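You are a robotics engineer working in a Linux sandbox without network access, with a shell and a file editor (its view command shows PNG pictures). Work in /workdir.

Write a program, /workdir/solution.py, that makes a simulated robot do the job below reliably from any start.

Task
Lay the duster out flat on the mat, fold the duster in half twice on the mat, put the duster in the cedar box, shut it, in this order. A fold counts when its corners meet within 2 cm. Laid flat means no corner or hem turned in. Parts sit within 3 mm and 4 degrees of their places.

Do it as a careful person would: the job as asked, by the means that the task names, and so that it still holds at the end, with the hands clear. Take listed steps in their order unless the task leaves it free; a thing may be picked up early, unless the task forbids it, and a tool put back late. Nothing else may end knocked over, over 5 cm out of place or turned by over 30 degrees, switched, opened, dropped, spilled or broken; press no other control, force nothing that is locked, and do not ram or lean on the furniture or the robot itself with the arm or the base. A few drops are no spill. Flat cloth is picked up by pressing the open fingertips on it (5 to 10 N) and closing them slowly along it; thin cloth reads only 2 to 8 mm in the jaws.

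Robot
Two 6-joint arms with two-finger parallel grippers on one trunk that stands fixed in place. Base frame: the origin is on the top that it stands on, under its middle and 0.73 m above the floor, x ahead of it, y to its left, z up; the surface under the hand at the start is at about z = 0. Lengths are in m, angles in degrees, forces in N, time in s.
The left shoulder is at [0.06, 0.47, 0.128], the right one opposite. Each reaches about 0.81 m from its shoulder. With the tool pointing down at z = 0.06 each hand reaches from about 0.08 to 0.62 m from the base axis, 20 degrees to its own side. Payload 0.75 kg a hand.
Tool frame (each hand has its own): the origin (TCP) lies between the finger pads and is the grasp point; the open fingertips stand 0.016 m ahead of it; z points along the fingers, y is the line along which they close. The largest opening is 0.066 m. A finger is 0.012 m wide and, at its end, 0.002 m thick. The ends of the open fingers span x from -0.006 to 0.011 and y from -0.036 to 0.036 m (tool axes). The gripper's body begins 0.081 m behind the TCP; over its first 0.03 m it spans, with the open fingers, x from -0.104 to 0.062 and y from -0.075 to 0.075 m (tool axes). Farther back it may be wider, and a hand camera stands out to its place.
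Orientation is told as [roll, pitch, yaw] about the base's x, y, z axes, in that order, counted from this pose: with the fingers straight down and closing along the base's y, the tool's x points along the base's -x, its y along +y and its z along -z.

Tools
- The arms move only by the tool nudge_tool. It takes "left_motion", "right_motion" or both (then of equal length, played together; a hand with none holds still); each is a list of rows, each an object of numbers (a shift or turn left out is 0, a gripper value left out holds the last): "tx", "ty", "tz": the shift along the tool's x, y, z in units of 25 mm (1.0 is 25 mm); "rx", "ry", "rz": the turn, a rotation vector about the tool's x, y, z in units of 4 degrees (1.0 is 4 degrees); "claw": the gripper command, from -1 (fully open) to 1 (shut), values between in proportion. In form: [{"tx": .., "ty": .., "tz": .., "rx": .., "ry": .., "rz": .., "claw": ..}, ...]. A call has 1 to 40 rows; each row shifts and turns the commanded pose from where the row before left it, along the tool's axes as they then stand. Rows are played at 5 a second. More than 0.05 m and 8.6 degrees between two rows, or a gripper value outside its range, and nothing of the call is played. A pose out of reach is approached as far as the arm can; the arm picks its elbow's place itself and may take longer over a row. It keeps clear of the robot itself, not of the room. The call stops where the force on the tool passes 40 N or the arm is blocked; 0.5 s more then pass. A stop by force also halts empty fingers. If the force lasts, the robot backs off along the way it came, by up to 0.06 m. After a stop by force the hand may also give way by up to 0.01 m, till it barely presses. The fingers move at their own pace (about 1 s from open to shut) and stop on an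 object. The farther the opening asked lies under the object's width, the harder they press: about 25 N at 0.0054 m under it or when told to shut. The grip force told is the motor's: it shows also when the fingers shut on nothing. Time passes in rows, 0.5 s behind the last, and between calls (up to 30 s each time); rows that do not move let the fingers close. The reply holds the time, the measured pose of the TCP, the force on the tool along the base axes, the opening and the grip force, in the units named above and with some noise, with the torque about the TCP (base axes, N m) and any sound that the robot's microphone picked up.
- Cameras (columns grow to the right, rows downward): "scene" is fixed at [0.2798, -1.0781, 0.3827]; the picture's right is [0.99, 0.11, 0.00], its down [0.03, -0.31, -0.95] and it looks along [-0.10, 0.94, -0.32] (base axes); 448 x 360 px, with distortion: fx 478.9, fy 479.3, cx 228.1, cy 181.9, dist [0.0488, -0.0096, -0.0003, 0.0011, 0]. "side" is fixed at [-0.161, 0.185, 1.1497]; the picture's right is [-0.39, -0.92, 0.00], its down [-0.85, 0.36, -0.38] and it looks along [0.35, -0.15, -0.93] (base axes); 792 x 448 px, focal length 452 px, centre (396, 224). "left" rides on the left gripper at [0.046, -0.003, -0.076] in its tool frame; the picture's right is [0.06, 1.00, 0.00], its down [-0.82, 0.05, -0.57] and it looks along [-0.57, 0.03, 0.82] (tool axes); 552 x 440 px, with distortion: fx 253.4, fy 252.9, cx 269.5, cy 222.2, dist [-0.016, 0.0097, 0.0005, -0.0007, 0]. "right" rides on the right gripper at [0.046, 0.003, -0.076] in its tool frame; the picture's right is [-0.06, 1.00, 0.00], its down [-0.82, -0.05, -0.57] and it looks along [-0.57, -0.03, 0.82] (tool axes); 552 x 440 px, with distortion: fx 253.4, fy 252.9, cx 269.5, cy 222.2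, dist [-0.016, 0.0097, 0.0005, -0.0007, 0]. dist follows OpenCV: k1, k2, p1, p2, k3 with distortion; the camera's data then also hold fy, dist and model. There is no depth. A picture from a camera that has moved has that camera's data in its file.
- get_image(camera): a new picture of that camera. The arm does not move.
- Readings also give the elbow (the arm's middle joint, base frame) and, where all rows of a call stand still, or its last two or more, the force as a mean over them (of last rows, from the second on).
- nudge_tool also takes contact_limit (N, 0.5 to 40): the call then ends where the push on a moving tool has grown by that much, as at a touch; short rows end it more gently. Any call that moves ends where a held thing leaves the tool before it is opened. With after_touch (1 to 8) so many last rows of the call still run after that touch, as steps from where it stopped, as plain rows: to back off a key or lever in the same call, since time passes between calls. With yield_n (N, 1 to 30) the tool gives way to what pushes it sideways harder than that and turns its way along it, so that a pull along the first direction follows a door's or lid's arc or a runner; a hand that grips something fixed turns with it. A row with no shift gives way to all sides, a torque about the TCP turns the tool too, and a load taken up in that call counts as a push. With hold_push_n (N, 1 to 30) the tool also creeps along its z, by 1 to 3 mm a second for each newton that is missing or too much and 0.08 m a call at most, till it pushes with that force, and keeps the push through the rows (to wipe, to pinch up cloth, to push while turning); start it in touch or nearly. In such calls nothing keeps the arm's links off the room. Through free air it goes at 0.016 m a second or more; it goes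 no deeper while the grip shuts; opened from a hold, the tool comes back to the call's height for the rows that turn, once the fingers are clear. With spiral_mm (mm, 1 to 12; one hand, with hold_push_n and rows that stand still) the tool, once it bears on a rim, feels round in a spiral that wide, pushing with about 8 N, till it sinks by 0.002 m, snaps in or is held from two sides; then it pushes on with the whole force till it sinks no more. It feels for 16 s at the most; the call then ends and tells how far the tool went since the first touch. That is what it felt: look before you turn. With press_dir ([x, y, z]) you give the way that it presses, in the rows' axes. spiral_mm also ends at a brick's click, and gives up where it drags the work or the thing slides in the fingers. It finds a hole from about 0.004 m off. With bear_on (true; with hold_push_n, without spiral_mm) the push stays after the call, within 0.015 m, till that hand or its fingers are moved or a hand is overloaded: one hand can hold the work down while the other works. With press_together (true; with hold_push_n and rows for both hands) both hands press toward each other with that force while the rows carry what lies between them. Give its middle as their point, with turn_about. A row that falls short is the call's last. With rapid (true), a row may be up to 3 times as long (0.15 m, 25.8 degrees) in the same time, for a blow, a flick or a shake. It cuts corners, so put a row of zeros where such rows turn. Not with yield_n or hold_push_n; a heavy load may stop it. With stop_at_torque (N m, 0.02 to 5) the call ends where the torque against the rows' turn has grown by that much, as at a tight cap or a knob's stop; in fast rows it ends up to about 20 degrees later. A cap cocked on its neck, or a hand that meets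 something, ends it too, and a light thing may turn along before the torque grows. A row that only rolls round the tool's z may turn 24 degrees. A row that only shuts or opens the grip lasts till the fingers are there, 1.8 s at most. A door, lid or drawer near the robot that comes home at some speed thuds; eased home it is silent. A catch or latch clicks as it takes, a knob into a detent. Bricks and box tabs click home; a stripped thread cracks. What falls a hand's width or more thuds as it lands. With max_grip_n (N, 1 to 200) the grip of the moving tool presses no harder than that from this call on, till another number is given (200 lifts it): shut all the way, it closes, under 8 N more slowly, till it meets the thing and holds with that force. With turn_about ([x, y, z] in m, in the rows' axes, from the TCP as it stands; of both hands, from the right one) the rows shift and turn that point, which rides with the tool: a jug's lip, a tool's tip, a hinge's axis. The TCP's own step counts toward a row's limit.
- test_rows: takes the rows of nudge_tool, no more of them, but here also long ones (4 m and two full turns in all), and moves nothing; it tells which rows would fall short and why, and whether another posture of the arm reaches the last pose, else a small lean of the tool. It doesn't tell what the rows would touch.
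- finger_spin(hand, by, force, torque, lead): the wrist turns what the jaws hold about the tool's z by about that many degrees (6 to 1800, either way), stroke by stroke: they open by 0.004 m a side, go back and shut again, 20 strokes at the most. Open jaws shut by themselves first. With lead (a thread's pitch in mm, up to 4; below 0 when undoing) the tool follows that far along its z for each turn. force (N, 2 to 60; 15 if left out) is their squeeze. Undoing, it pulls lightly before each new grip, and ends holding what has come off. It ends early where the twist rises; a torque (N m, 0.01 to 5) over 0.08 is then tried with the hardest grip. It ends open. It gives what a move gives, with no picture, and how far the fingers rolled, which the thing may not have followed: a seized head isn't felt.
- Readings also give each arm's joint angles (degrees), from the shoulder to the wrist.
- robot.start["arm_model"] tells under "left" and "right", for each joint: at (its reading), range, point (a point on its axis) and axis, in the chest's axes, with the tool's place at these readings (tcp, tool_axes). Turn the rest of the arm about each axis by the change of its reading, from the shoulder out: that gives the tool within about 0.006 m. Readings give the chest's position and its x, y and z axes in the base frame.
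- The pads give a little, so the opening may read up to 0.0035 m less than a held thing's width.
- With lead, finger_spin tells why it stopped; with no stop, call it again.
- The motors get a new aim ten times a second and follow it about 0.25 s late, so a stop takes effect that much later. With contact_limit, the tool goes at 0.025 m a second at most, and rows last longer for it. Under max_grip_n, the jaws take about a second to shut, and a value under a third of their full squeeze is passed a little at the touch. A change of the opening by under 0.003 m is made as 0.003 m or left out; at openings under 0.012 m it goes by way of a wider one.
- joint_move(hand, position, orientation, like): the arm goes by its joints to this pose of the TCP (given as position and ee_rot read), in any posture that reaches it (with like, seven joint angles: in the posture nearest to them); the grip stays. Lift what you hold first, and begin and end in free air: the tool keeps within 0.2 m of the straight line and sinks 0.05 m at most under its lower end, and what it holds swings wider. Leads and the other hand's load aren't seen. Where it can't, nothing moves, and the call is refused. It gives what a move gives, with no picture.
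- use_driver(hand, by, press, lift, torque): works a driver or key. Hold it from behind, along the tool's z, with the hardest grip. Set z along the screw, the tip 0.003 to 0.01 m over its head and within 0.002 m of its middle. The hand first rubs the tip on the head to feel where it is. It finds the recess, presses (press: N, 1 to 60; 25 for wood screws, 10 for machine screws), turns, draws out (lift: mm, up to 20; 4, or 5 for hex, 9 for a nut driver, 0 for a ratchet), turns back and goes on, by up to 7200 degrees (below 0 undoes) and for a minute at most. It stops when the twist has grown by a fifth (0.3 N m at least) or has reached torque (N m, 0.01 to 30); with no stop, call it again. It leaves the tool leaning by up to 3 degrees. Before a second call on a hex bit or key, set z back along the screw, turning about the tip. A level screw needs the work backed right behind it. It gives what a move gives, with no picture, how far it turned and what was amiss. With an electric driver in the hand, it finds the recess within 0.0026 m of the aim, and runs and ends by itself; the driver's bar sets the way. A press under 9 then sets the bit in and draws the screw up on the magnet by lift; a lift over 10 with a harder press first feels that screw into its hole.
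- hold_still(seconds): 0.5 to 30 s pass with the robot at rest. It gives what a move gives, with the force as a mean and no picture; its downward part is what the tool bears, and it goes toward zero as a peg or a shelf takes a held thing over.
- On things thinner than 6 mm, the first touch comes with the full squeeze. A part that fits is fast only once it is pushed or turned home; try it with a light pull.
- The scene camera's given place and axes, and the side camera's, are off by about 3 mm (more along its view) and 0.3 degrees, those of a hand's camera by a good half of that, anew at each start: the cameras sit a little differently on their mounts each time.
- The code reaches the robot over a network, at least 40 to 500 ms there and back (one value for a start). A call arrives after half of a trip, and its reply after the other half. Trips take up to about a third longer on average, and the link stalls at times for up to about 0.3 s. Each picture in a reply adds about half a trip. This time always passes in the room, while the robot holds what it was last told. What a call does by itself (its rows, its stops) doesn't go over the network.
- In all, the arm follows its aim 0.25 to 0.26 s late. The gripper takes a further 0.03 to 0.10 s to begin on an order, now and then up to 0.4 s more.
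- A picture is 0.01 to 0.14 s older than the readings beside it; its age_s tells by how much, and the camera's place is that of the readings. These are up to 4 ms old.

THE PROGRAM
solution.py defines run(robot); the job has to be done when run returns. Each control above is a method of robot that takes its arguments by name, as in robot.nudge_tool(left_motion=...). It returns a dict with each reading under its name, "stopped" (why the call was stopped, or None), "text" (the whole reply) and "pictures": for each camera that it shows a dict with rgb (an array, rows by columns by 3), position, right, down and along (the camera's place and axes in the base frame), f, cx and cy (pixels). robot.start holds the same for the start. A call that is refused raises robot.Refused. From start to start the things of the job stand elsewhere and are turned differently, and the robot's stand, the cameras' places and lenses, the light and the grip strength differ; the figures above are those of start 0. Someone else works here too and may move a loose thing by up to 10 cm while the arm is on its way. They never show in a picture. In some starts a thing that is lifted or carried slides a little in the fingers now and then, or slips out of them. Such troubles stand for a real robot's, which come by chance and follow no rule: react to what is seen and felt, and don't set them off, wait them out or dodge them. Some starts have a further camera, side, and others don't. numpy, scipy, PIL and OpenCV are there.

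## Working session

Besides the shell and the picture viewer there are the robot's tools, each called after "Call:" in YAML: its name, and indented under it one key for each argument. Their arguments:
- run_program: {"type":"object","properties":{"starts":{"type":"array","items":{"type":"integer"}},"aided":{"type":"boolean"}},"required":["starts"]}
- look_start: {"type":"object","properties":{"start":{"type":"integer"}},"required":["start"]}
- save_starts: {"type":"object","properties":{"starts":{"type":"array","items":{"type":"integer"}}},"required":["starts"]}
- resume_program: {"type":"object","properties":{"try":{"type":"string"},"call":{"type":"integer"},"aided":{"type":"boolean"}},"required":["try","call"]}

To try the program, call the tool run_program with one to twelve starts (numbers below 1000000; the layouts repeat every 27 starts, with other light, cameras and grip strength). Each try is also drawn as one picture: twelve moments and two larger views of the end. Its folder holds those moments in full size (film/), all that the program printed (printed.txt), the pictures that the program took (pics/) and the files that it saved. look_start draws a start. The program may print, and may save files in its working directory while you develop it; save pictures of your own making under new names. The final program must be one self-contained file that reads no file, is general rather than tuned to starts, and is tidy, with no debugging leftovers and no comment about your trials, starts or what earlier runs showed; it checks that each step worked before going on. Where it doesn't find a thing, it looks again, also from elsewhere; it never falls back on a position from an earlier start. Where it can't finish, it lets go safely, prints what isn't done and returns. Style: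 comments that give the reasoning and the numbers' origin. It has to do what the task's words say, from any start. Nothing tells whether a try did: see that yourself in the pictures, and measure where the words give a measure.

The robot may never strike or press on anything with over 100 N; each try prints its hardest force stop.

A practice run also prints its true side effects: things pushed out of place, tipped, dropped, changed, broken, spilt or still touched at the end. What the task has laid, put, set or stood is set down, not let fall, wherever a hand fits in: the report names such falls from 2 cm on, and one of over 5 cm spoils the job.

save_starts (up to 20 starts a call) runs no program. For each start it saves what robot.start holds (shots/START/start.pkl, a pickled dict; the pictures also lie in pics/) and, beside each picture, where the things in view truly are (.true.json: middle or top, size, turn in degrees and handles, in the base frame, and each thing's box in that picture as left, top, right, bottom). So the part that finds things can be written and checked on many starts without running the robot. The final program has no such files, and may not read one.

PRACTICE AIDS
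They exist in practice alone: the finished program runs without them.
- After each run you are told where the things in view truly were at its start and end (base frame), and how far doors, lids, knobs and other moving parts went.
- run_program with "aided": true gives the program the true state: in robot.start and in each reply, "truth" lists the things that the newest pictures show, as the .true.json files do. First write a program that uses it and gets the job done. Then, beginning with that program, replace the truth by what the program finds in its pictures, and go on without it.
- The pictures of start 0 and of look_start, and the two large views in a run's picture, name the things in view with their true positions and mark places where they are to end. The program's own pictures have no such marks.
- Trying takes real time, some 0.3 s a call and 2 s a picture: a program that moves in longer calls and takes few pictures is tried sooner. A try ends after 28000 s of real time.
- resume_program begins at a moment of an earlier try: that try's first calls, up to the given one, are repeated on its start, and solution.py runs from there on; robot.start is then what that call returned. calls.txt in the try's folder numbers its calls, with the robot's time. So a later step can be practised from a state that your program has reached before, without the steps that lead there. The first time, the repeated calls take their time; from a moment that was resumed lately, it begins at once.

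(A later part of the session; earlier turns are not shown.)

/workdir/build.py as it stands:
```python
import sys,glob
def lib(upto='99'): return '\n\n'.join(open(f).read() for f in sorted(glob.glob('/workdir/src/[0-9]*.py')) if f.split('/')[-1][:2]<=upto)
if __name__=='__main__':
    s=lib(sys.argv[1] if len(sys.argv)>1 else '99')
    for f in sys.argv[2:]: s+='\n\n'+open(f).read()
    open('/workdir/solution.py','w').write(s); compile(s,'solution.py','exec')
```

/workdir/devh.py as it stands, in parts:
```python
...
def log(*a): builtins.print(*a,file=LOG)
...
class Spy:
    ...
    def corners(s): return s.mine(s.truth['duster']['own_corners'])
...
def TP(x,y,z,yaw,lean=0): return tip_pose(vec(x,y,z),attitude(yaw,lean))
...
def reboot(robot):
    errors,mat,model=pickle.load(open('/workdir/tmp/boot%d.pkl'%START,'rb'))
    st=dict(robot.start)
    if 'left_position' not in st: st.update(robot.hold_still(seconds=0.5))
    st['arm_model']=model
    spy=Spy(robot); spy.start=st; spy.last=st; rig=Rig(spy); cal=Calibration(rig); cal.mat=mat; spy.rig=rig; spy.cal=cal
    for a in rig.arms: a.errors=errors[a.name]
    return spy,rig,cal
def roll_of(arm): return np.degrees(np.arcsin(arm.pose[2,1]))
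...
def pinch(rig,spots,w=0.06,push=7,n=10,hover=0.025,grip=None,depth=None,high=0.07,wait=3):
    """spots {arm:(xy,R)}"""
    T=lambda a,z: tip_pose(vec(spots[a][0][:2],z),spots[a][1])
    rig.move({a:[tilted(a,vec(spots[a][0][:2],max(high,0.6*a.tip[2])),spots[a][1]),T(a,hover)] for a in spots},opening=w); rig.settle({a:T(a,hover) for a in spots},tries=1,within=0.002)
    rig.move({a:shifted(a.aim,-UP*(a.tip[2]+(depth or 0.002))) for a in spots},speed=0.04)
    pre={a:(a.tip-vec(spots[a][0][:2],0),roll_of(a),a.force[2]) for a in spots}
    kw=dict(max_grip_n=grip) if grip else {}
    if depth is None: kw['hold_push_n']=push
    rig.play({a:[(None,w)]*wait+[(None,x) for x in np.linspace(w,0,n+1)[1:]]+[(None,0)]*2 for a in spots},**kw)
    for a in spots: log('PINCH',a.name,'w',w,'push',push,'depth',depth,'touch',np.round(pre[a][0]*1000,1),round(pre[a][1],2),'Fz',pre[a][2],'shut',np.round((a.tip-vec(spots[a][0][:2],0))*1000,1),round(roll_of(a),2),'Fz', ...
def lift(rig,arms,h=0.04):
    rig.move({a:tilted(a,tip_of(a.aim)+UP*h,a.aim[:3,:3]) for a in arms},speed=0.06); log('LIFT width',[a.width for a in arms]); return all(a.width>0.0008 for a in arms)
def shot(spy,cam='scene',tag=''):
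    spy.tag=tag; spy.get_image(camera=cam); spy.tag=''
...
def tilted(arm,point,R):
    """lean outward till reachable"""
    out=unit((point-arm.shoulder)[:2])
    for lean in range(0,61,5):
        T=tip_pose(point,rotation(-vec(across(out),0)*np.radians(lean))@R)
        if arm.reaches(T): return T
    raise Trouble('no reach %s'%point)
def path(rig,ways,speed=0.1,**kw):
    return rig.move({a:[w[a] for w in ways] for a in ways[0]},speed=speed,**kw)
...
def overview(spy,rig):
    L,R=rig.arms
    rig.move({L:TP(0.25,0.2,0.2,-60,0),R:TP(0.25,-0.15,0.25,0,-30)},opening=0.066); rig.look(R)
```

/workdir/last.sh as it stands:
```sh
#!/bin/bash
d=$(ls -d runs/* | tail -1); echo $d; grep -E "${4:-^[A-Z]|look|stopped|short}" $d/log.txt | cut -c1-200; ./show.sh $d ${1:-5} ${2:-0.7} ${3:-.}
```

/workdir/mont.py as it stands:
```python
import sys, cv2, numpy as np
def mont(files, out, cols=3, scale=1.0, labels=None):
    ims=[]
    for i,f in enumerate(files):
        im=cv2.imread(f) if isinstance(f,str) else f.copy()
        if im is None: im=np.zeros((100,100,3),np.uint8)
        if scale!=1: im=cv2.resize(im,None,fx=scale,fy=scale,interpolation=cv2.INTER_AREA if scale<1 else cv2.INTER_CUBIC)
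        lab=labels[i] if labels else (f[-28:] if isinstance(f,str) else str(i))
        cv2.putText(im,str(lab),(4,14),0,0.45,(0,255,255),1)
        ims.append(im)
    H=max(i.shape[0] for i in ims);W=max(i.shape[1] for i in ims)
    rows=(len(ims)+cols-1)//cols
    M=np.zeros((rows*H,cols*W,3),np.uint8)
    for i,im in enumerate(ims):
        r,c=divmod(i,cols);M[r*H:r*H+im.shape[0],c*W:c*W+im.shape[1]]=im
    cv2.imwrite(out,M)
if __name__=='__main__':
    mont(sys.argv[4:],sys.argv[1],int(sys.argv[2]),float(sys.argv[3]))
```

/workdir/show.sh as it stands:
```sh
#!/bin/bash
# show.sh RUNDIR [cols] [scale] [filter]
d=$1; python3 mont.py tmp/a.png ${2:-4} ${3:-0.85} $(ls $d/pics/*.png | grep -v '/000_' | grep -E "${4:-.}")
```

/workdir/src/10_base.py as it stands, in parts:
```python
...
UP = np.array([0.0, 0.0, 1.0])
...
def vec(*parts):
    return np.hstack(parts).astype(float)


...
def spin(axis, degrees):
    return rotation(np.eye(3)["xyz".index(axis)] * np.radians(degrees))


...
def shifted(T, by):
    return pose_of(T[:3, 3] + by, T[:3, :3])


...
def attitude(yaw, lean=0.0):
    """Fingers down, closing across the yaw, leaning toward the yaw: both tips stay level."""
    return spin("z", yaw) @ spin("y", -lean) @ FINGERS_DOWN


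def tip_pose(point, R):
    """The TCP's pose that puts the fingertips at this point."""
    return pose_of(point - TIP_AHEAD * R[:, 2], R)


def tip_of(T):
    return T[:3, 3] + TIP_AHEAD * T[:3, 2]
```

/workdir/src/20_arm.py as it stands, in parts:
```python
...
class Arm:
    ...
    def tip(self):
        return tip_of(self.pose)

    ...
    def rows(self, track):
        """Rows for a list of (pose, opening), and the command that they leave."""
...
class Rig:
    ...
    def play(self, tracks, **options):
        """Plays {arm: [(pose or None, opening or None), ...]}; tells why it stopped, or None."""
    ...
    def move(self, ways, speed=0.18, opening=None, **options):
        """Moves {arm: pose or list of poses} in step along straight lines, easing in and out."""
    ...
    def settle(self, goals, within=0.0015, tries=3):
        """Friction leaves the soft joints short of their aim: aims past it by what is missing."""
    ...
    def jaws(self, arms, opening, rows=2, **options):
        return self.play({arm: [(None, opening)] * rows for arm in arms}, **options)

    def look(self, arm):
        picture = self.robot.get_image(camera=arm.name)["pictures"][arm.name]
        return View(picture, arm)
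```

```bash
cd /workdir; ./last.sh 4 0.72 
```

```text
runs/017_start0
 #1 look 1 right  ([[0.362, -0.275, 0.009], [0.09, -0.271, 0.001], [0.094, 0.0, 0.007], [0.362, -0.006, 0.001]], 0.99, 0.01)
PINCH left w 0.046 push 7 depth None touch [ 1.7 -1.3  3.2] -0.52 Fz 6.4 shut [ 0.1 -7.3  3. ] -1.7 Fz 10.37 width 0.0029
PINCH right w 0.046 push 7 depth None touch [ 1.2 -0.1  1.2] 0.48 Fz 14.0 shut [0.4 2.6 1.4] 0.78 Fz 10.56 width 0.0029
LIFT width [0.0029, 0.0026]
 #8 look 2 scene  ([[0.389, -0.234, 0.269], [0.284, -0.258, 0.056], [0.355, -0.016, 0.01], [0.372, -0.005, 0.252]], 0.19, 0.274)
 #10 look 3 scene  ([[0.239, -0.234, 0.137], [0.28, -0.284, 0.001], [0.357, -0.022, 0.001], [0.222, -0.003, 0.117]], 0.53, 0.141)
 #12 look 4 scene  ([[0.258, -0.264, 0.067], [0.281, -0.284, 0.001], [0.342, -0.02, 0.001], [0.241, -0.032, 0.053]], 0.51, 0.071)
 #13 look 5 left  ([[0.258, -0.264, 0.067], [0.281, -0.284, 0.001], [0.342, -0.02, 0.001], [0.241, -0.032, 0.053]], 0.52, 0.071)
 #14 look 6 right  ([[0.258, -0.264, 0.067], [0.281, -0.284, 0.001], [0.342, -0.02, 0.001], [0.241, -0.032, 0.053]], 0.52, 0.071)
 #16 look 7 scene  ([[0.309, -0.264, 0.015], [0.286, -0.284, 0.001], [0.34, -0.022, 0.001], [0.29, -0.033, 0.004]], 0.47, 0.03)
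SPREAD [(array([281.6, -39.2,   3.8]), np.float64(8.09)), (array([ 286.3, -260.9,    1.9]), np.float64(8.24))]
 #21 look 8 right  ([[0.314, -0.279, 0.002], [0.292, -0.28, 0.001], [0.354, -0.028, 0.004], [0.307, -0.022, 0.002]], 0.5, 0.023)
```

View /workdir/tmp/a.png

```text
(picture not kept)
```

```bash
cd /workdir; cat > exp.py <<'E'
def run(robot):
    spy,rig,cal=reboot(robot); L,R=rig.left,rig.right
    rig.look(R); c=spy.corners()
    pL=c[3][:2]+[-0.002,-0.026]; pR=c[0][:2]+[-0.006,0.026]
    pinch(rig,{L:(pL,attitude(0,8)),R:(pR,attitude(0))},w=0.044); rig.look(L); rig.look(R)
    if not lift(rig,[L,R],0.02): return
    def both(x,z,lean): return {L:tilted(L,vec(x,pL[1],z),attitude(0,lean)),R:tilted(R,vec(x,pR[1],z),attitude(0,lean))}
    path(rig,[both(0.39,0.07,15),both(0.41,0.13,25)],speed=0.1); shot(spy)
    c=spy.corners(); xe=(c[1][0]+c[2][0])/2
    path(rig,[both(xe+0.14,0.15,40),both(xe+0.07,0.09,45)],speed=0.1); shot(spy)
    path(rig,[both(xe+0.02,0.04,45),both(xe,0.02,45)],speed=0.08); shot(spy); rig.look(L); rig.look(R)
    rig.jaws([L,R],0.044,5); shot(spy)
    path(rig,[both(xe-0.02,0.03,45),both(xe,0.1,20)],speed=0.08)
    overview(spy,rig)
E
python3 build.py 40 devh.py exp.py
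```

```text
(no output)
```

Call:
resume_program:
  try: "016_start0"
  call: 98
  aided: true

```text
start 0: the program ran to its end; ended at 225 s after 21 calls; force stops 0; side effects: none; picture: runs/018_start0/film.png
truly, at the start (base frame, m): duster middle [0.336, -0.489, 0.015], its own corners [[0.339, -0.611, 0.025], [0.289, -0.561, 0.018], [0.284, -0.347, 0.003], [0.419, -0.525, 0.023]], 36% lying open; mat top [0.158, -0.131, 0.0], turned 90.0 degrees; duster box top [0.288, 0.204, 0.017], turned -180.0 degrees; cedar lid middle [0.04, 0.225, 0.027], turned -79.0 degrees; cedar box middle [0.288, 0.204, 0.035], turned -90.0 degrees; cedar box job board middle [0.183, 0.204, 0.006], turned -90.0 degrees
truly, at the end (base frame, m): duster middle [0.266, -0.093, 0.006], its own corners [[0.397, -0.146, 0.003], [0.174, -0.215, 0.001], [0.195, 0.057, 0.006], [0.201, -0.012, 0.006]], 57% lying open; mat top [0.158, -0.131, 0.0], turned 90.0 degrees; duster box top [0.288, 0.204, 0.017], turned -180.0 degrees; cedar lid middle [0.04, 0.225, 0.027], turned -79.0 degrees; cedar box middle [0.288, 0.204, 0.035], turned -90.0 degrees; cedar box job board middle [0.183, 0.204, 0.006], turned -90.0 degrees
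```

```bash
cd /workdir; ./last.sh 4 0.72 
```

```text
runs/018_start0
 #1 look 1 right  ([[0.362, -0.275, 0.009], [0.09, -0.271, 0.001], [0.094, 0.0, 0.007], [0.362, -0.006, 0.001]], 0.99, 0.01)
 #5 t204.7 l 15 [0.3584, -0.0387, 0.0191] [-2.1, -9.1, -0.7] F [2.69, -5.05, 9.77] w 0.0047 0.0 {'hold_push_n': 7} stopped in row 12 (left hand): the held thing left the tool; the commanded pose is no
 #5 t204.7 r 15 [0.357, -0.2472, 0.0173] [-0.3, -1.0, -2.1] F [-1.27, -1.27, 10.25] w 0.0047 2.1 {'hold_push_n': 7} stopped in row 12 (left hand): the held thing left the tool; the commanded pose is n
PINCH left w 0.044 push 7 depth None touch [ 2.1 -0.5  4.1] -0.12 Fz 10.1 shut [ 2.4 -3.8  4.4] -0.82 Fz 9.77 width 0.0047
PINCH right w 0.044 push 7 depth None touch [1.9 0.7 1.4] 0.47 Fz 11.9 shut [1.4 3.  1.6] 0.55 Fz 10.25 width 0.0047
 #6 look 2 left  ([[0.366, -0.252, 0.001], [0.1, -0.275, 0.001], [0.101, -0.003, 0.006], [0.358, -0.021, 0.001]], 0.93, 0.016)
 #7 look 3 right  ([[0.366, -0.252, 0.001], [0.1, -0.275, 0.001], [0.101, -0.003, 0.006], [0.358, -0.021, 0.001]], 0.93, 0.016)
LIFT width [0.0039, 0.0039]
 #10 look 4 scene  ([[0.449, -0.232, 0.002], [0.173, -0.215, 0.001], [0.196, 0.057, 0.005], [0.401, -0.021, 0.1]], 0.87, 0.123)
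 #12 look 5 scene  ([[0.427, -0.166, 0.002], [0.174, -0.215, 0.001], [0.195, 0.056, 0.007], [0.252, -0.023, 0.07]], 0.63, 0.096)
 #14 look 6 scene  ([[0.397, -0.147, 0.004], [0.174, -0.215, 0.001], [0.195, 0.057, 0.007], [0.197, -0.025, 0.009]], 0.57, 0.035)
 #15 look 7 left  ([[0.397, -0.147, 0.004], [0.174, -0.215, 0.001], [0.195, 0.057, 0.007], [0.197, -0.024, 0.009]], 0.57, 0.035)
 #16 look 8 right  ([[0.397, -0.147, 0.004], [0.174, -0.215, 0.001], [0.195, 0.057, 0.007], [0.197, -0.024, 0.009]], 0.57, 0.035)
 #18 look 9 scene  ([[0.397, -0.146, 0.003], [0.174, -0.215, 0.001], [0.195, 0.057, 0.006], [0.201, -0.012, 0.006]], 0.57, 0.029)
 #21 look 10 right  ([[0.397, -0.146, 0.003], [0.174, -0.215, 0.001], [0.195, 0.057, 0.006], [0.201, -0.012, 0.006]], 0.57, 0.029)
```

View /workdir/tmp/a.png

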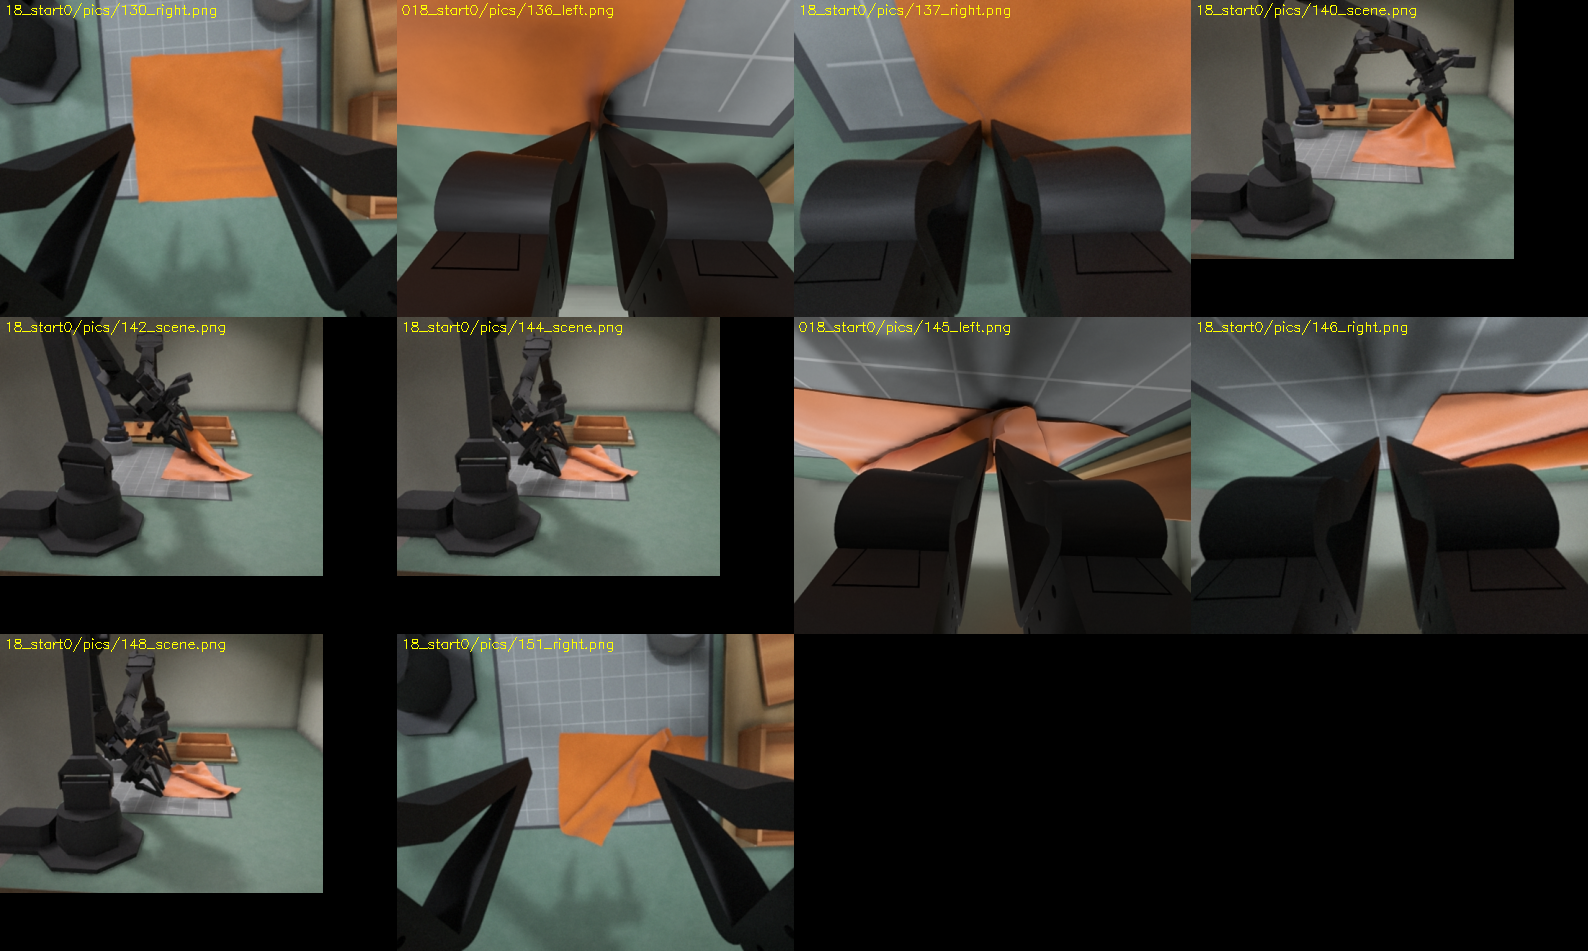

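```bash
cd /workdir; python3 - <<'E'
s=open('/workdir/devh.py').read()
s=s.replace("""    rig.play({a:[(None,w)]*wait+[(None,x) for x in np.linspace(w,0,n+1)[1:]]+[(None,0)]*2 for a in spots},**kw)
""","""    st=rig.play({a:[(None,w)]*wait+[(None,x) for x in np.linspace(w,0,n+1)[1:]]+[(None,0)]*2 for a in spots},**kw)
    for _ in range(3):
        if st: st=rig.play({a:[(None,x) for x in np.linspace(a.width,0,2+int(a.width/w*n))[1:]]+[(None,0)]*2 for a in spots},**kw)
""")
open('/workdir/devh.py','w').write(s)
E
python3 build.py 40 devh.py exp.py
```

```text
(no output)
```

Call:
resume_program:
  try: "016_start0"
  call: 98
  aided: true

```text
start 0: the program ran to its end; ended at 228 s after 22 calls; force stops 0; side effects: none; picture: runs/019_start0/film.png
truly, at the start (base frame, m): duster middle [0.336, -0.489, 0.015], its own corners [[0.339, -0.611, 0.025], [0.289, -0.561, 0.018], [0.284, -0.347, 0.003], [0.419, -0.525, 0.023]], 36% lying open; mat top [0.158, -0.131, 0.0], turned 90.0 degrees; duster box top [0.288, 0.204, 0.017], turned -180.0 degrees; cedar lid middle [0.04, 0.225, 0.027], turned -79.0 degrees; cedar box middle [0.288, 0.204, 0.035], turned -90.0 degrees; cedar box job board middle [0.183, 0.204, 0.006], turned -90.0 degrees
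truly, at the end (base frame, m): duster middle [0.227, -0.135, 0.003], its own corners [[0.17, -0.268, 0.017], [0.204, -0.279, 0.002], [0.155, -0.012, 0.001], [0.14, -0.025, 0.029]], 55% lying open; mat top [0.158, -0.131, 0.0], turned 90.0 degrees; duster box top [0.288, 0.204, 0.017], turned -180.0 degrees; cedar lid middle [0.04, 0.225, 0.027], turned -79.0 degrees; cedar box middle [0.288, 0.204, 0.035], turned -90.0 degrees; cedar box job board middle [0.183, 0.204, 0.006], turned -90.0 degrees
```

```bash
cd /workdir; ./last.sh 4 0.72 
```

```text
runs/019_start0
 #1 look 1 right  ([[0.362, -0.275, 0.009], [0.09, -0.271, 0.001], [0.094, 0.0, 0.007], [0.362, -0.006, 0.001]], 0.99, 0.01)
 #5 t205.5 l 15 [0.3582, -0.0384, 0.0191] [-2.0, -9.1, -1.2] F [1.01, -1.86, 9.94] w 0.0047 0.1 {'hold_push_n': 7} stopped in row 12 (right hand): the held thing left the tool; the commanded pose is n
 #5 t205.5 r 15 [0.3576, -0.2476, 0.017] [-0.5, -1.4, -2.3] F [1.75, 1.48, 10.69] w 0.0047 0.1 {'hold_push_n': 7} stopped in row 12 (right hand): the held thing left the tool; the commanded pose is no
PINCH left w 0.044 push 7 depth None touch [ 1.5 -0.4  4.2] -0.12 Fz 7.9 shut [ 4.8 -8.7  4.2] -2.11 Fz 10.3 width 0.0018
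PINCH right w 0.044 push 7 depth None touch [1.7 0.4 1.3] 0.36 Fz 12.2 shut [4.2 5.  1.5] 0.91 Fz 8.96 width 0.0021
 #7 look 2 left  ([[0.368, -0.245, 0.001], [0.101, -0.275, 0.001], [0.1, -0.002, 0.005], [0.361, -0.027, 0.0]], 0.93, 0.017)
 #8 look 3 right  ([[0.368, -0.245, 0.001], [0.101, -0.275, 0.001], [0.1, -0.002, 0.005], [0.361, -0.027, 0.0]], 0.93, 0.017)
LIFT width [0.0018, 0.0021]
 #11 look 4 scene  ([[0.416, -0.247, 0.116], [0.202, -0.288, 0.001], [0.183, -0.019, 0.006], [0.402, -0.027, 0.088]], 0.78, 0.117)
 #13 look 5 scene  ([[0.268, -0.246, 0.096], [0.204, -0.287, 0.001], [0.18, -0.017, 0.007], [0.263, -0.026, 0.059]], 0.45, 0.096)
 #15 look 6 scene  ([[0.198, -0.245, 0.026], [0.203, -0.278, 0.002], [0.154, -0.016, 0.001], [0.192, -0.019, 0.004]], 0.45, 0.027)
 #16 look 7 left  ([[0.198, -0.245, 0.026], [0.203, -0.278, 0.002], [0.154, -0.016, 0.001], [0.192, -0.019, 0.004]], 0.45, 0.027)
 #17 look 8 right  ([[0.198, -0.245, 0.026], [0.203, -0.278, 0.002], [0.154, -0.016, 0.001], [0.192, -0.019, 0.004]], 0.45, 0.027)
 #19 look 9 scene  ([[0.199, -0.269, 0.027], [0.204, -0.278, 0.001], [0.155, -0.013, 0.004], [0.183, -0.021, 0.006]], 0.46, 0.034)
 #22 look 10 right  ([[0.17, -0.268, 0.017], [0.204, -0.279, 0.002], [0.155, -0.012, 0.001], [0.14, -0.025, 0.029]], 0.55, 0.029)
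```

View /workdir/tmp/a.png

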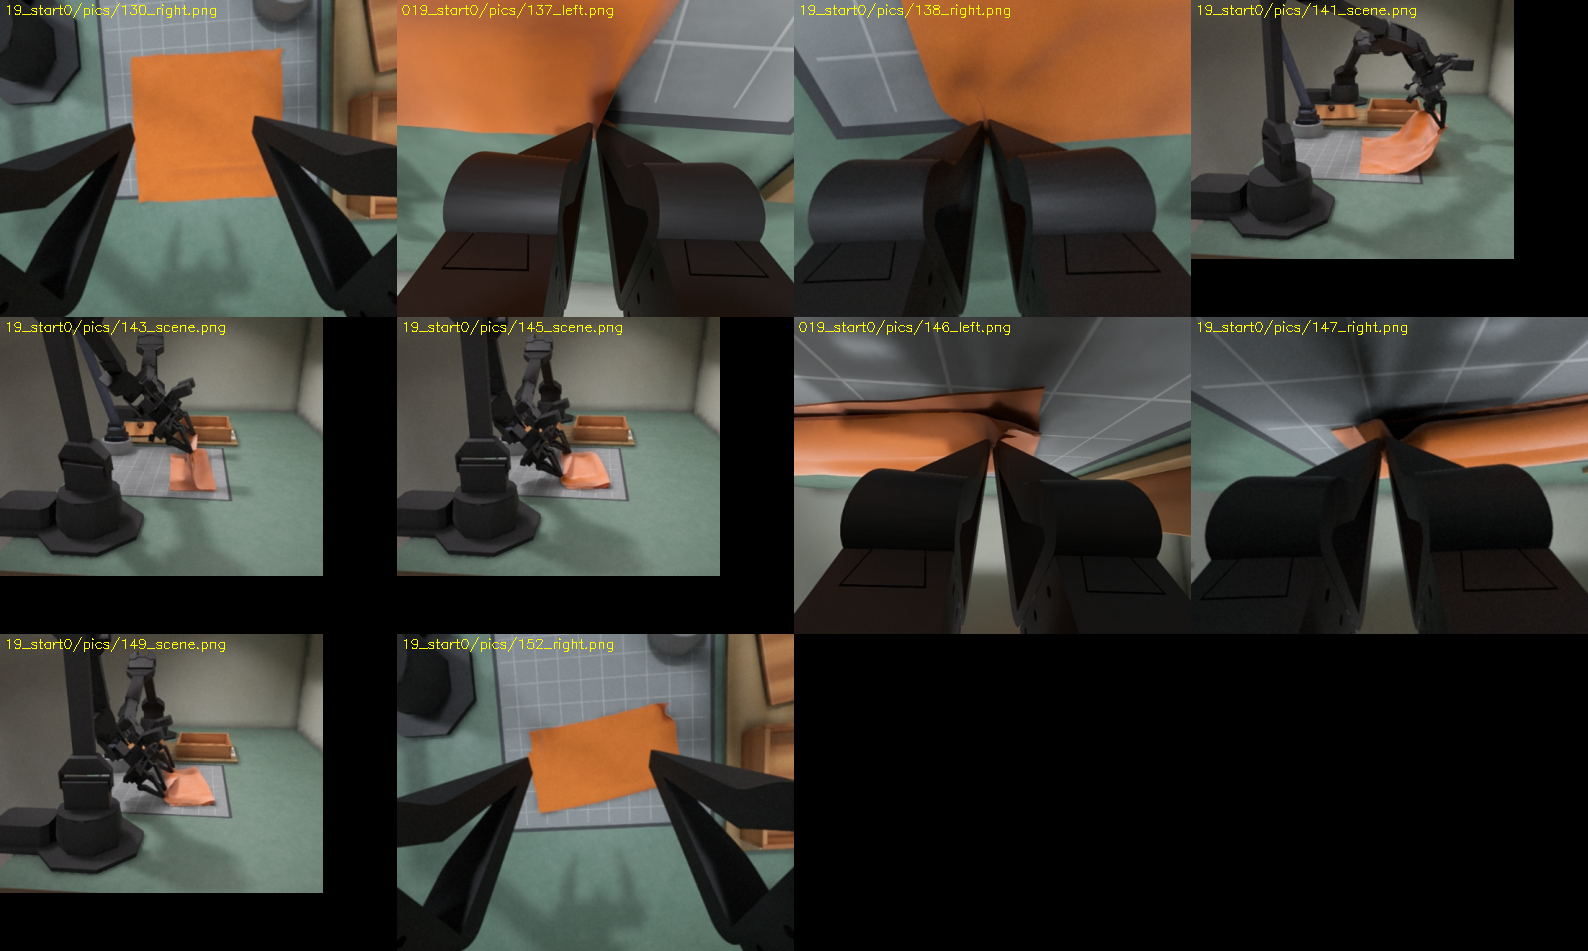

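```bash
cd /workdir; cat runs/019_start0/calls.txt | sed -n 103,108p; cat > exp.py <<'E'
def run(robot):
    spy,rig,cal=reboot(robot); L,R=rig.left,rig.right
    shot(spy); c=spy.corners(); pL=L.tip; pR=R.tip
    def both(x,z,lean): return {L:tilted(L,vec(x,-0.028,z),attitude(0,lean)),R:tilted(R,vec(x,-0.246,z),attitude(0,lean))}
    xe=(c[1][0]+c[2][0])/2
    path(rig,[both(0.345,0.04,8),both(0.30,0.09,8)],speed=0.1); shot(spy)
    path(rig,[both(0.24,0.12,10)],speed=0.1); shot(spy)
    path(rig,[both(xe+0.08,0.08,15)],speed=0.1); shot(spy)
    path(rig,[both(xe+0.04,0.04,15)],speed=0.08); shot(spy)
    rig.jaws([L,R],0.044,5); shot(spy)
    path(rig,[both(xe+0.02,0.05,10),both(xe+0.03,0.1,0)],speed=0.08)
    overview(spy,rig)
E
python3 build.py 40 devh.py exp.py
```

```text
103 205.5 s nudge_tool
104 208.2 s nudge_tool
105 208.4 s get_image
106 208.7 s get_image
107 210.4 s nudge_tool
108 212.7 s nudge_tool
```

Call:
resume_program:
  try: "019_start0"
  call: 104
  aided: true

```text
start 0: the program ran to its end; ended at 226 s after 14 calls; force stops 0; side effects: none; picture: runs/020_start0/film.png
truly, at the start (base frame, m): duster middle [0.336, -0.489, 0.015], its own corners [[0.339, -0.611, 0.025], [0.289, -0.561, 0.018], [0.284, -0.347, 0.003], [0.419, -0.525, 0.023]], 36% lying open; mat top [0.158, -0.131, 0.0], turned 90.0 degrees; duster box top [0.288, 0.204, 0.017], turned -180.0 degrees; cedar lid middle [0.04, 0.225, 0.027], turned -79.0 degrees; cedar box middle [0.288, 0.204, 0.035], turned -90.0 degrees; cedar box job board middle [0.183, 0.204, 0.006], turned -90.0 degrees
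truly, at the end (base frame, m): duster middle [0.154, -0.138, 0.004], its own corners [[0.145, -0.271, 0.011], [0.101, -0.275, 0.002], [0.091, -0.003, 0.005], [0.127, -0.031, 0.017]], 45% lying open; mat top [0.158, -0.131, 0.0], turned 90.0 degrees; duster box top [0.288, 0.204, 0.017], turned -180.0 degrees; cedar lid middle [0.04, 0.225, 0.027], turned -79.0 degrees; cedar box middle [0.288, 0.204, 0.035], turned -90.0 degrees; cedar box job board middle [0.183, 0.204, 0.006], turned -90.0 degrees
```

```bash
cd /workdir; ./last.sh 4 0.72; d=$(ls -d runs/* | tail -1); python3 - $d <<'E'
import sys,glob,cv2
from mont import mont
f=sorted(glob.glob(sys.argv[1]+'/pics/1*png'))
mont([cv2.resize(cv2.imread(x)[130:270,150:330],None,fx=2.1,fy=2.1,interpolation=cv2.INTER_CUBIC) if 'scene' in x else cv2.imread(x)[20:314,100:478] for x in f],'tmp/a.png',4)
E
```

```text
runs/020_start0
 #1 look 1 scene  ([[0.368, -0.245, 0.001], [0.101, -0.275, 0.001], [0.1, -0.002, 0.005], [0.361, -0.027, 0.0]], 0.93, 0.017)
 #3 look 2 scene  ([[0.31, -0.246, 0.082], [0.101, -0.275, 0.001], [0.098, -0.003, 0.007], [0.29, -0.025, 0.05]], 0.74, 0.085)
 #5 look 3 scene  ([[0.25, -0.245, 0.115], [0.101, -0.275, 0.001], [0.095, -0.004, 0.007], [0.234, -0.025, 0.082]], 0.54, 0.118)
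 #7 look 4 scene  ([[0.187, -0.246, 0.078], [0.101, -0.275, 0.001], [0.095, -0.004, 0.007], [0.173, -0.024, 0.045]], 0.45, 0.08)
 #9 look 5 scene  ([[0.148, -0.245, 0.043], [0.101, -0.275, 0.001], [0.092, -0.003, 0.007], [0.134, -0.024, 0.018]], 0.45, 0.044)
 #11 look 6 scene  ([[0.145, -0.271, 0.011], [0.101, -0.275, 0.002], [0.091, -0.003, 0.006], [0.134, -0.027, 0.018]], 0.45, 0.035)
 #14 look 7 right  ([[0.145, -0.271, 0.011], [0.101, -0.275, 0.002], [0.091, -0.003, 0.005], [0.127, -0.031, 0.017]], 0.45, 0.03)
```

View /workdir/tmp/a.png

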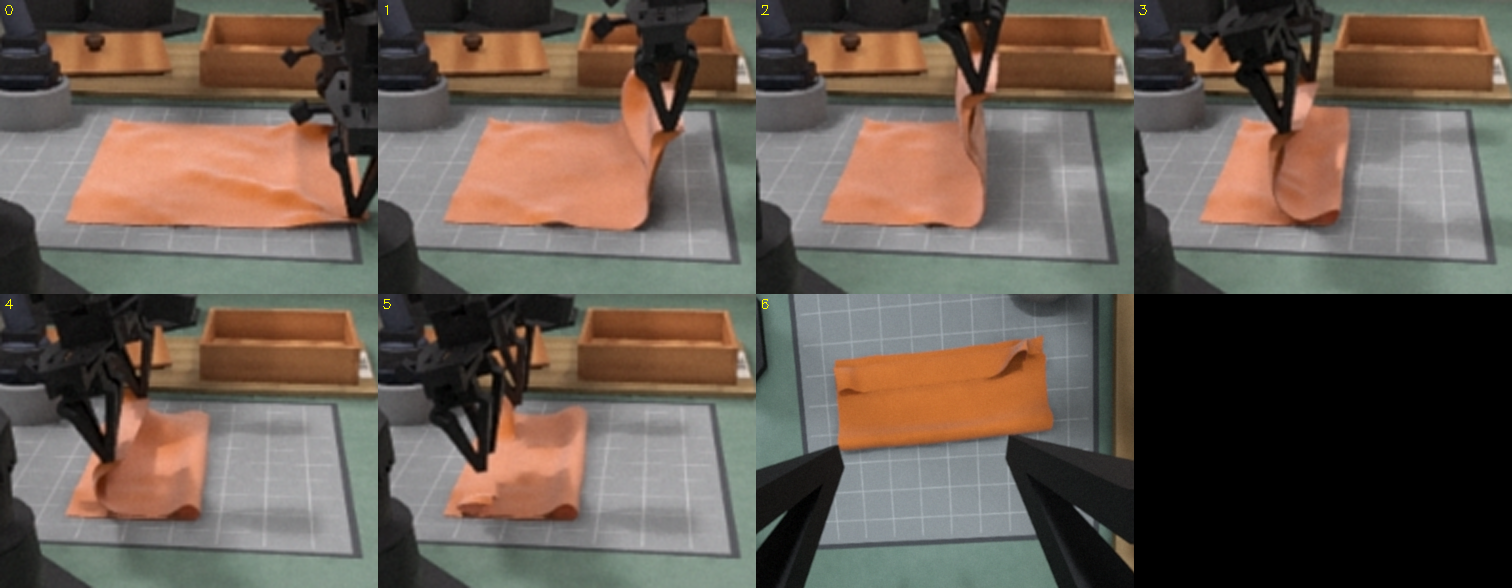

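```bash
cd /workdir; cat > prof.sh <<'E'
#!/bin/bash
d=$(ls -d runs/* | tail -1); echo $d; grep -E "^[A-Z]|look|stopped|short" $d/log.txt | cut -c1-170
python3 - $d ${1:-4} <<'P'
import sys,glob,cv2
from mont import mont
f=[x for x in sorted(glob.glob(sys.argv[1]+'/pics/*png')) if '/000_' not in x]
mont([cv2.resize(cv2.imread(x)[130:270,150:330],None,fx=2.1,fy=2.1,interpolation=cv2.INTER_CUBIC) if 'scene' in x else cv2.imread(x)[20:314,100:478] for x in f],'tmp/a.png',int(sys.argv[2]))
P
E
chmod +x prof.sh; cat > exp.py <<'E'
def run(robot):
    spy,rig,cal=reboot(robot); L,R=rig.left,rig.right
    def both(x,z,lean): return {L:tilted(L,vec(x,-0.028,z+0.004),attitude(0,lean)),R:tilted(R,vec(x,-0.246,z),attitude(0,lean))}
    xe=0.098
    path(rig,[both(0.345,0.04,8),both(0.30,0.07,8),both(0.24,0.08,15)],speed=0.1); shot(spy)
    path(rig,[both(xe+0.08,0.055,20)],speed=0.1); shot(spy)
    path(rig,[both(xe+0.03,0.022,20)],speed=0.08); shot(spy)
    rig.jaws([L,R],0.02,4); shot(spy)
    path(rig,[both(xe+0.012,0.025,10)],speed=0.08); shot(spy)
    path(rig,[both(xe+0.02,0.1,0)],speed=0.08)
    overview(spy,rig)
E
python3 build.py 40 devh.py exp.py
```

```text
(no output)
```

Call:
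resume_program:
  try: "019_start0"
  call: 104
  aided: true

```text
start 0: the program ran to its end; ended at 225 s after 13 calls; force stops 0; side effects: none; picture: runs/021_start0/film.png
truly, at the start (base frame, m): duster middle [0.336, -0.489, 0.015], its own corners [[0.339, -0.611, 0.025], [0.289, -0.561, 0.018], [0.284, -0.347, 0.003], [0.419, -0.525, 0.023]], 36% lying open; mat top [0.158, -0.131, 0.0], turned 90.0 degrees; duster box top [0.288, 0.204, 0.017], turned -180.0 degrees; cedar lid middle [0.04, 0.225, 0.027], turned -79.0 degrees; cedar box middle [0.288, 0.204, 0.035], turned -90.0 degrees; cedar box job board middle [0.183, 0.204, 0.006], turned -90.0 degrees
truly, at the end (base frame, m): duster middle [0.148, -0.134, 0.005], its own corners [[0.159, -0.266, 0.004], [0.102, -0.276, 0.002], [0.063, -0.008, 0.006], [0.113, -0.009, 0.004]], 47% lying open; mat top [0.158, -0.131, 0.0], turned 90.0 degrees; cedar lid middle [0.04, 0.225, 0.027], turned -79.0 degrees; cedar box middle [0.288, 0.204, 0.035], turned -90.0 degrees; cedar box job board middle [0.183, 0.204, 0.006], turned -90.0 degrees
```

```bash
cd /workdir; ./prof.sh 3
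```

```text
runs/021_start0
 #2 look 1 scene  ([[0.25, -0.245, 0.076], [0.101, -0.275, 0.001], [0.094, -0.004, 0.007], [0.234, -0.024, 0.047]], 0.59, 0.078)
 #4 look 2 scene  ([[0.188, -0.244, 0.055], [0.101, -0.275, 0.001], [0.092, -0.004, 0.007], [0.174, -0.023, 0.024]], 0.51, 0.055)
 #6 look 3 scene  ([[0.139, -0.245, 0.025], [0.102, -0.276, 0.001], [0.063, -0.008, 0.006], [0.127, -0.022, 0.007]], 0.46, 0.03)
 #8 look 4 scene  ([[0.142, -0.256, 0.026], [0.102, -0.276, 0.001], [0.063, -0.008, 0.006], [0.121, -0.023, 0.004]], 0.47, 0.031)
 #10 look 5 scene  ([[0.159, -0.266, 0.004], [0.102, -0.276, 0.002], [0.063, -0.007, 0.006], [0.115, -0.014, 0.004]], 0.47, 0.023)
 #13 look 6 right  ([[0.159, -0.266, 0.004], [0.102, -0.276, 0.002], [0.063, -0.008, 0.006], [0.113, -0.009, 0.004]], 0.47, 0.023)
```

View /workdir/tmp/a.png

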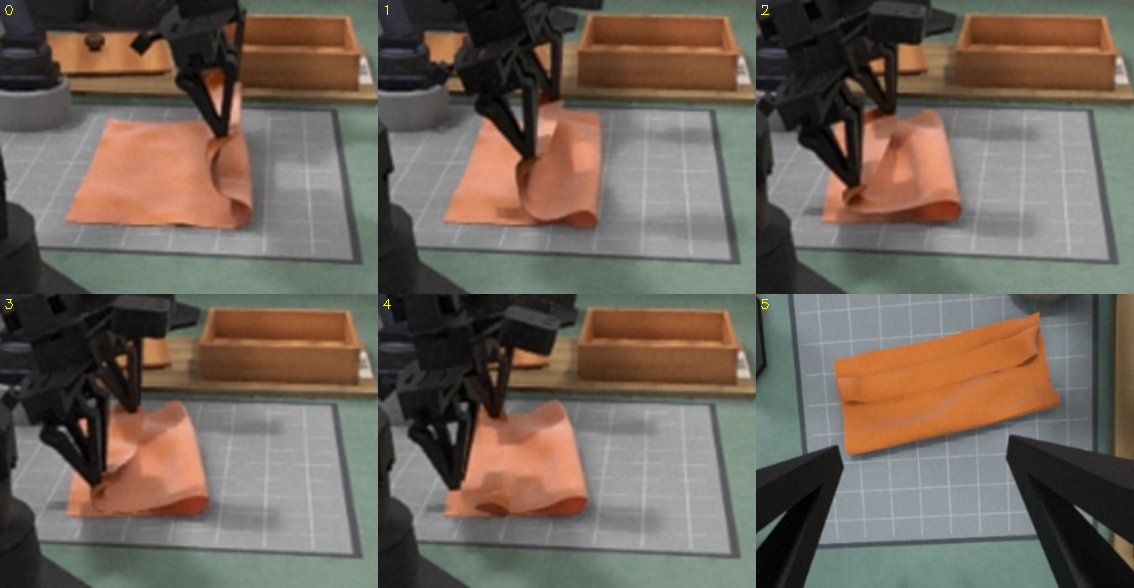

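```bash
cd /workdir; cat >> devh.py <<'E'
def test(spy,arm,poses):
    try: rows=arm.rows([(p,None) for p in poses])[0]
    except Trouble: return 'ik'
    r=spy.r.test_rows(**{arm.name+'_motion':rows})
    return r['text']
E
cat > exp.py <<'E'
def run(robot):
    spy,rig,cal=reboot(robot); L,R=rig.left,rig.right
    first=True
    for yaw in (0,180):
     for x,y in [(0.11,0.0),(0.11,-0.04),(0.11,-0.08),(0.14,-0.04),(0.14,-0.08)]:
      for roll in (-20,0,20):
        out=''
        for lean in (0,15,25,35,45,55):
            Rm=spin('y',-lean)@spin('x',-roll)@attitude(yaw)
            t=test(spy,L,[TP(0.25,0.05,0.12,-90),tip_pose(vec(0.24,y,0.06),Rm),tip_pose(vec(x,y,0.025),Rm)])
            if first or (lean==55 and roll==0 and y==0): log(t); first=False
            out+='i' if t=='ik' else 'x' if 'meet' in t else 's' if 'short' in t and 'none' not in t.lower() else '.'
        log('L',yaw,x,y,roll,out)
    for x,y in [(0.11,-0.24),(0.11,-0.30)]:
      for roll in (0,20):
        out=''
        for lean in (0,15,25,35,45,55):
            Rm=spin('y',-lean)@spin('x',roll)@attitude(0)
            t=test(spy,R,[tip_pose(vec(0.24,y,0.06),Rm),tip_pose(vec(x,y,0.025),Rm)])
            out+='i' if t=='ik' else 'x' if 'meet' in t else 's' if 'short' in t and 'none' not in t.lower() else '.'
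        log('R',x,y,roll,out)
E
python3 build.py 40 devh.py exp.py
```

```text
(no output)
```

Call:
resume_program:
  try: "016_start0"
  call: 98

```text
start 0: the program ran to its end; ended at 227 s after 171 calls; force stops 0; side effects: none; picture: runs/022_start0/film.png
truly, at the start (base frame, m): duster middle [0.336, -0.489, 0.015], its own corners [[0.339, -0.611, 0.025], [0.289, -0.561, 0.018], [0.284, -0.347, 0.003], [0.419, -0.525, 0.023]], 36% lying open; mat top [0.158, -0.131, 0.0], turned 90.0 degrees; duster box top [0.288, 0.204, 0.017], turned -180.0 degrees; cedar lid middle [0.04, 0.225, 0.027], turned -79.0 degrees; cedar box middle [0.288, 0.204, 0.035], turned -90.0 degrees; cedar box job board middle [0.183, 0.204, 0.006], turned -90.0 degrees
truly, at the end (base frame, m): duster middle [0.228, -0.138, 0.002], its own corners [[0.362, -0.275, 0.009], [0.09, -0.271, 0.001], [0.094, 0.0, 0.007], [0.362, -0.006, 0.001]], 99% lying open; mat top [0.158, -0.131, 0.0], turned 90.0 degrees; duster box top [0.288, 0.204, 0.017], turned -180.0 degrees; cedar lid middle [0.04, 0.225, 0.027], turned -79.0 degrees; cedar box middle [0.288, 0.204, 0.035], turned -90.0 degrees; cedar box job board middle [0.183, 0.204, 0.006], turned -90.0 degrees
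```

```bash
cd /workdir; d=$(ls -d runs/* | tail -1); cut -c1-400 $d/log.txt
```

```text
every row is in reach
L 0 0.11 0.0 -20 ...xxx
left hand would fall short: row 3 (row 3: the arm would meet the robot's body; short by 0.094 m and 0.0 degrees; no clear posture reaches the last pose from here)
L 0 0.11 0.0 0 ..xxxx
L 0 0.11 0.0 20 ..xxxx
L 0 0.11 -0.04 -20 ii.xxx
L 0 0.11 -0.04 0 ...xxx
L 0 0.11 -0.04 20 ..xxxx
L 0 0.11 -0.08 -20 iiiiii
L 0 0.11 -0.08 0 ...xxx
L 0 0.11 -0.08 20 ...xxx
L 0 0.14 -0.04 -20 ii..xx
L 0 0.14 -0.04 0 ....xx
L 0 0.14 -0.04 20 ....xx
L 0 0.14 -0.08 -20 iiiiii
L 0 0.14 -0.08 0 ...xxx
L 0 0.14 -0.08 20 ....xx
L 180 0.11 0.0 -20 .xxxxx
left hand would fall short: row 3 (row 3: the arm would meet the robot's body; short by 0.125 m and 0.0 degrees; no clear posture reaches the last pose from here)
L 180 0.11 0.0 0 .xxxxx
L 180 0.11 0.0 20 .xxxxx
L 180 0.11 -0.04 -20 ii.xxx
L 180 0.11 -0.04 0 .xxxxx
L 180 0.11 -0.04 20 xxxxxx
L 180 0.11 -0.08 -20 iiiiii
L 180 0.11 -0.08 0 ...xxx
L 180 0.11 -0.08 20 .xxxxx
L 180 0.14 -0.04 -20 ii..xx
L 180 0.14 -0.04 0 ..xxxx
L 180 0.14 -0.04 20 .xxxxx
L 180 0.14 -0.08 -20 iiiiii
L 180 0.14 -0.08 0 ...xxx
L 180 0.14 -0.08 20 .xxxxx
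R 0.11 -0.24 0 ......
R 0.11 -0.24 20 ......
R 0.11 -0.3 0 ....xx
R 0.11 -0.3 20 xxxxxi
```

```bash
cd /workdir; cat >> devh.py <<'E'
def press(rig,spots,w,push=10.5,hover=0.025,high=0.07):
    T=lambda a,z: tip_pose(vec(spots[a][0][:2],z),spots[a][1])
    rig.move({a:[tilted(a,vec(spots[a][0][:2],max(high,0.6*a.tip[2])),spots[a][1]),T(a,hover)] for a in spots},opening=w); rig.settle({a:T(a,hover) for a in spots},tries=1,within=0.002)
    rig.move({a:shifted(a.aim,-UP*(a.tip[2]-0.012)) for a in spots},speed=0.04)
    log('FREE',[(np.round((a.tip-vec(spots[a][0][:2],0))*1000,1),a.force[2]) for a in spots])
    rig.play({a:[(shifted(a.aim,vec((spots[a][0][:2]-a.tip[:2])*0.8,-(a.tip[2]-0.001))*k),None) for k in (0.5,1)]+[(None,None)]*2 for a in spots})
    for i in range(4):
        log('PRESS',[(np.round((a.tip-vec(spots[a][0][:2],0))*1000,1),round(1000*tip_of(a.aim)[2],1),a.force[2],round(roll_of(a),1)) for a in spots])
        todo={a:[(shifted(a.aim,-UP*np.clip((push-a.force[2])/1500,-0.004,0.004)),None)]+[(None,None)]*2 for a in spots if abs(push-a.force[2])>1.5}
        if not todo: break
        rig.play({a:todo.get(a,[(None,None)]*3) for a in spots})
def close(rig,arms,w,n=10):
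    st=rig.play({a:[(None,x) for x in np.linspace(w,0,n+1)[1:]]+[(None,0)]*2 for a in arms})
    for _ in range(3):
        if st: st=rig.play({a:[(None,x) for x in np.linspace(a.width,0,2+int(a.width/w*n))[1:]]+[(None,0)]*2 for a in arms})
    log('CLOSE',[(np.round(a.tip*1000,1),a.force[2],a.width,round(roll_of(a),1)) for a in arms])
E
cat > exp.py <<'E'
def run(robot):
    spy,rig,cal=reboot(robot); L,R=rig.left,rig.right
    shot(spy); c=spy.corners()
    pL=c[2][:2]+[0.011,-0.028]; pR=c[1][:2]+[0.011,0.028]
    press(rig,{L:(pL,attitude(0,20)),R:(pR,attitude(0,20))},0.044); close(rig,[L,R],0.044); rig.look(L); rig.look(R)
    def both(x,z,lean): return {L:tilted(L,vec(x,pL[1],z+0.004),attitude(0,lean)),R:tilted(R,vec(x,pR[1],z),attitude(0,lean))}
    xe=(c[0][0]+c[3][0])/2
    path(rig,[both(0.115,0.04,15),both(0.16,0.08,0),both(0.22,0.10,-15)],speed=0.1); shot(spy)
    path(rig,[both(xe-0.08,0.07,-30),both(xe-0.035,0.03,-35)],speed=0.08); shot(spy)
    rig.jaws([L,R],0.044,5); shot(spy)
    path(rig,[both(xe-0.012,0.04,-30)],speed=0.08); shot(spy)
    path(rig,[both(xe-0.03,0.1,0)],speed=0.08)
    overview(spy,rig)
E
python3 build.py 40 devh.py exp.py
```

```text
(no output)
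```

Call:
resume_program:
  try: "016_start0"
  call: 98
  aided: true

```text
start 0: the program ran to its end; ended at 230 s after 23 calls; force stops 0; side effects: none; picture: runs/023_start0/film.png
truly, at the start (base frame, m): duster middle [0.336, -0.489, 0.015], its own corners [[0.339, -0.611, 0.025], [0.289, -0.561, 0.018], [0.284, -0.347, 0.003], [0.419, -0.525, 0.023]], 36% lying open; mat top [0.158, -0.131, 0.0], turned 90.0 degrees; duster box top [0.288, 0.204, 0.017], turned -180.0 degrees; cedar lid middle [0.04, 0.225, 0.027], turned -79.0 degrees; cedar box middle [0.288, 0.204, 0.035], turned -90.0 degrees; cedar box job board middle [0.183, 0.204, 0.006], turned -90.0 degrees
truly, at the end (base frame, m): duster middle [0.278, -0.166, 0.006], its own corners [[0.399, -0.269, 0.008], [0.33, -0.282, 0.009], [0.127, -0.147, 0.006], [0.334, -0.008, 0.001]], 63% lying open; mat top [0.158, -0.131, 0.0], turned 90.0 degrees; duster box top [0.288, 0.204, 0.017], turned -180.0 degrees; cedar lid middle [0.04, 0.225, 0.027], turned -79.0 degrees; cedar box middle [0.288, 0.204, 0.035], turned -90.0 degrees; cedar box job board middle [0.183, 0.204, 0.006], turned -90.0 degrees
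```

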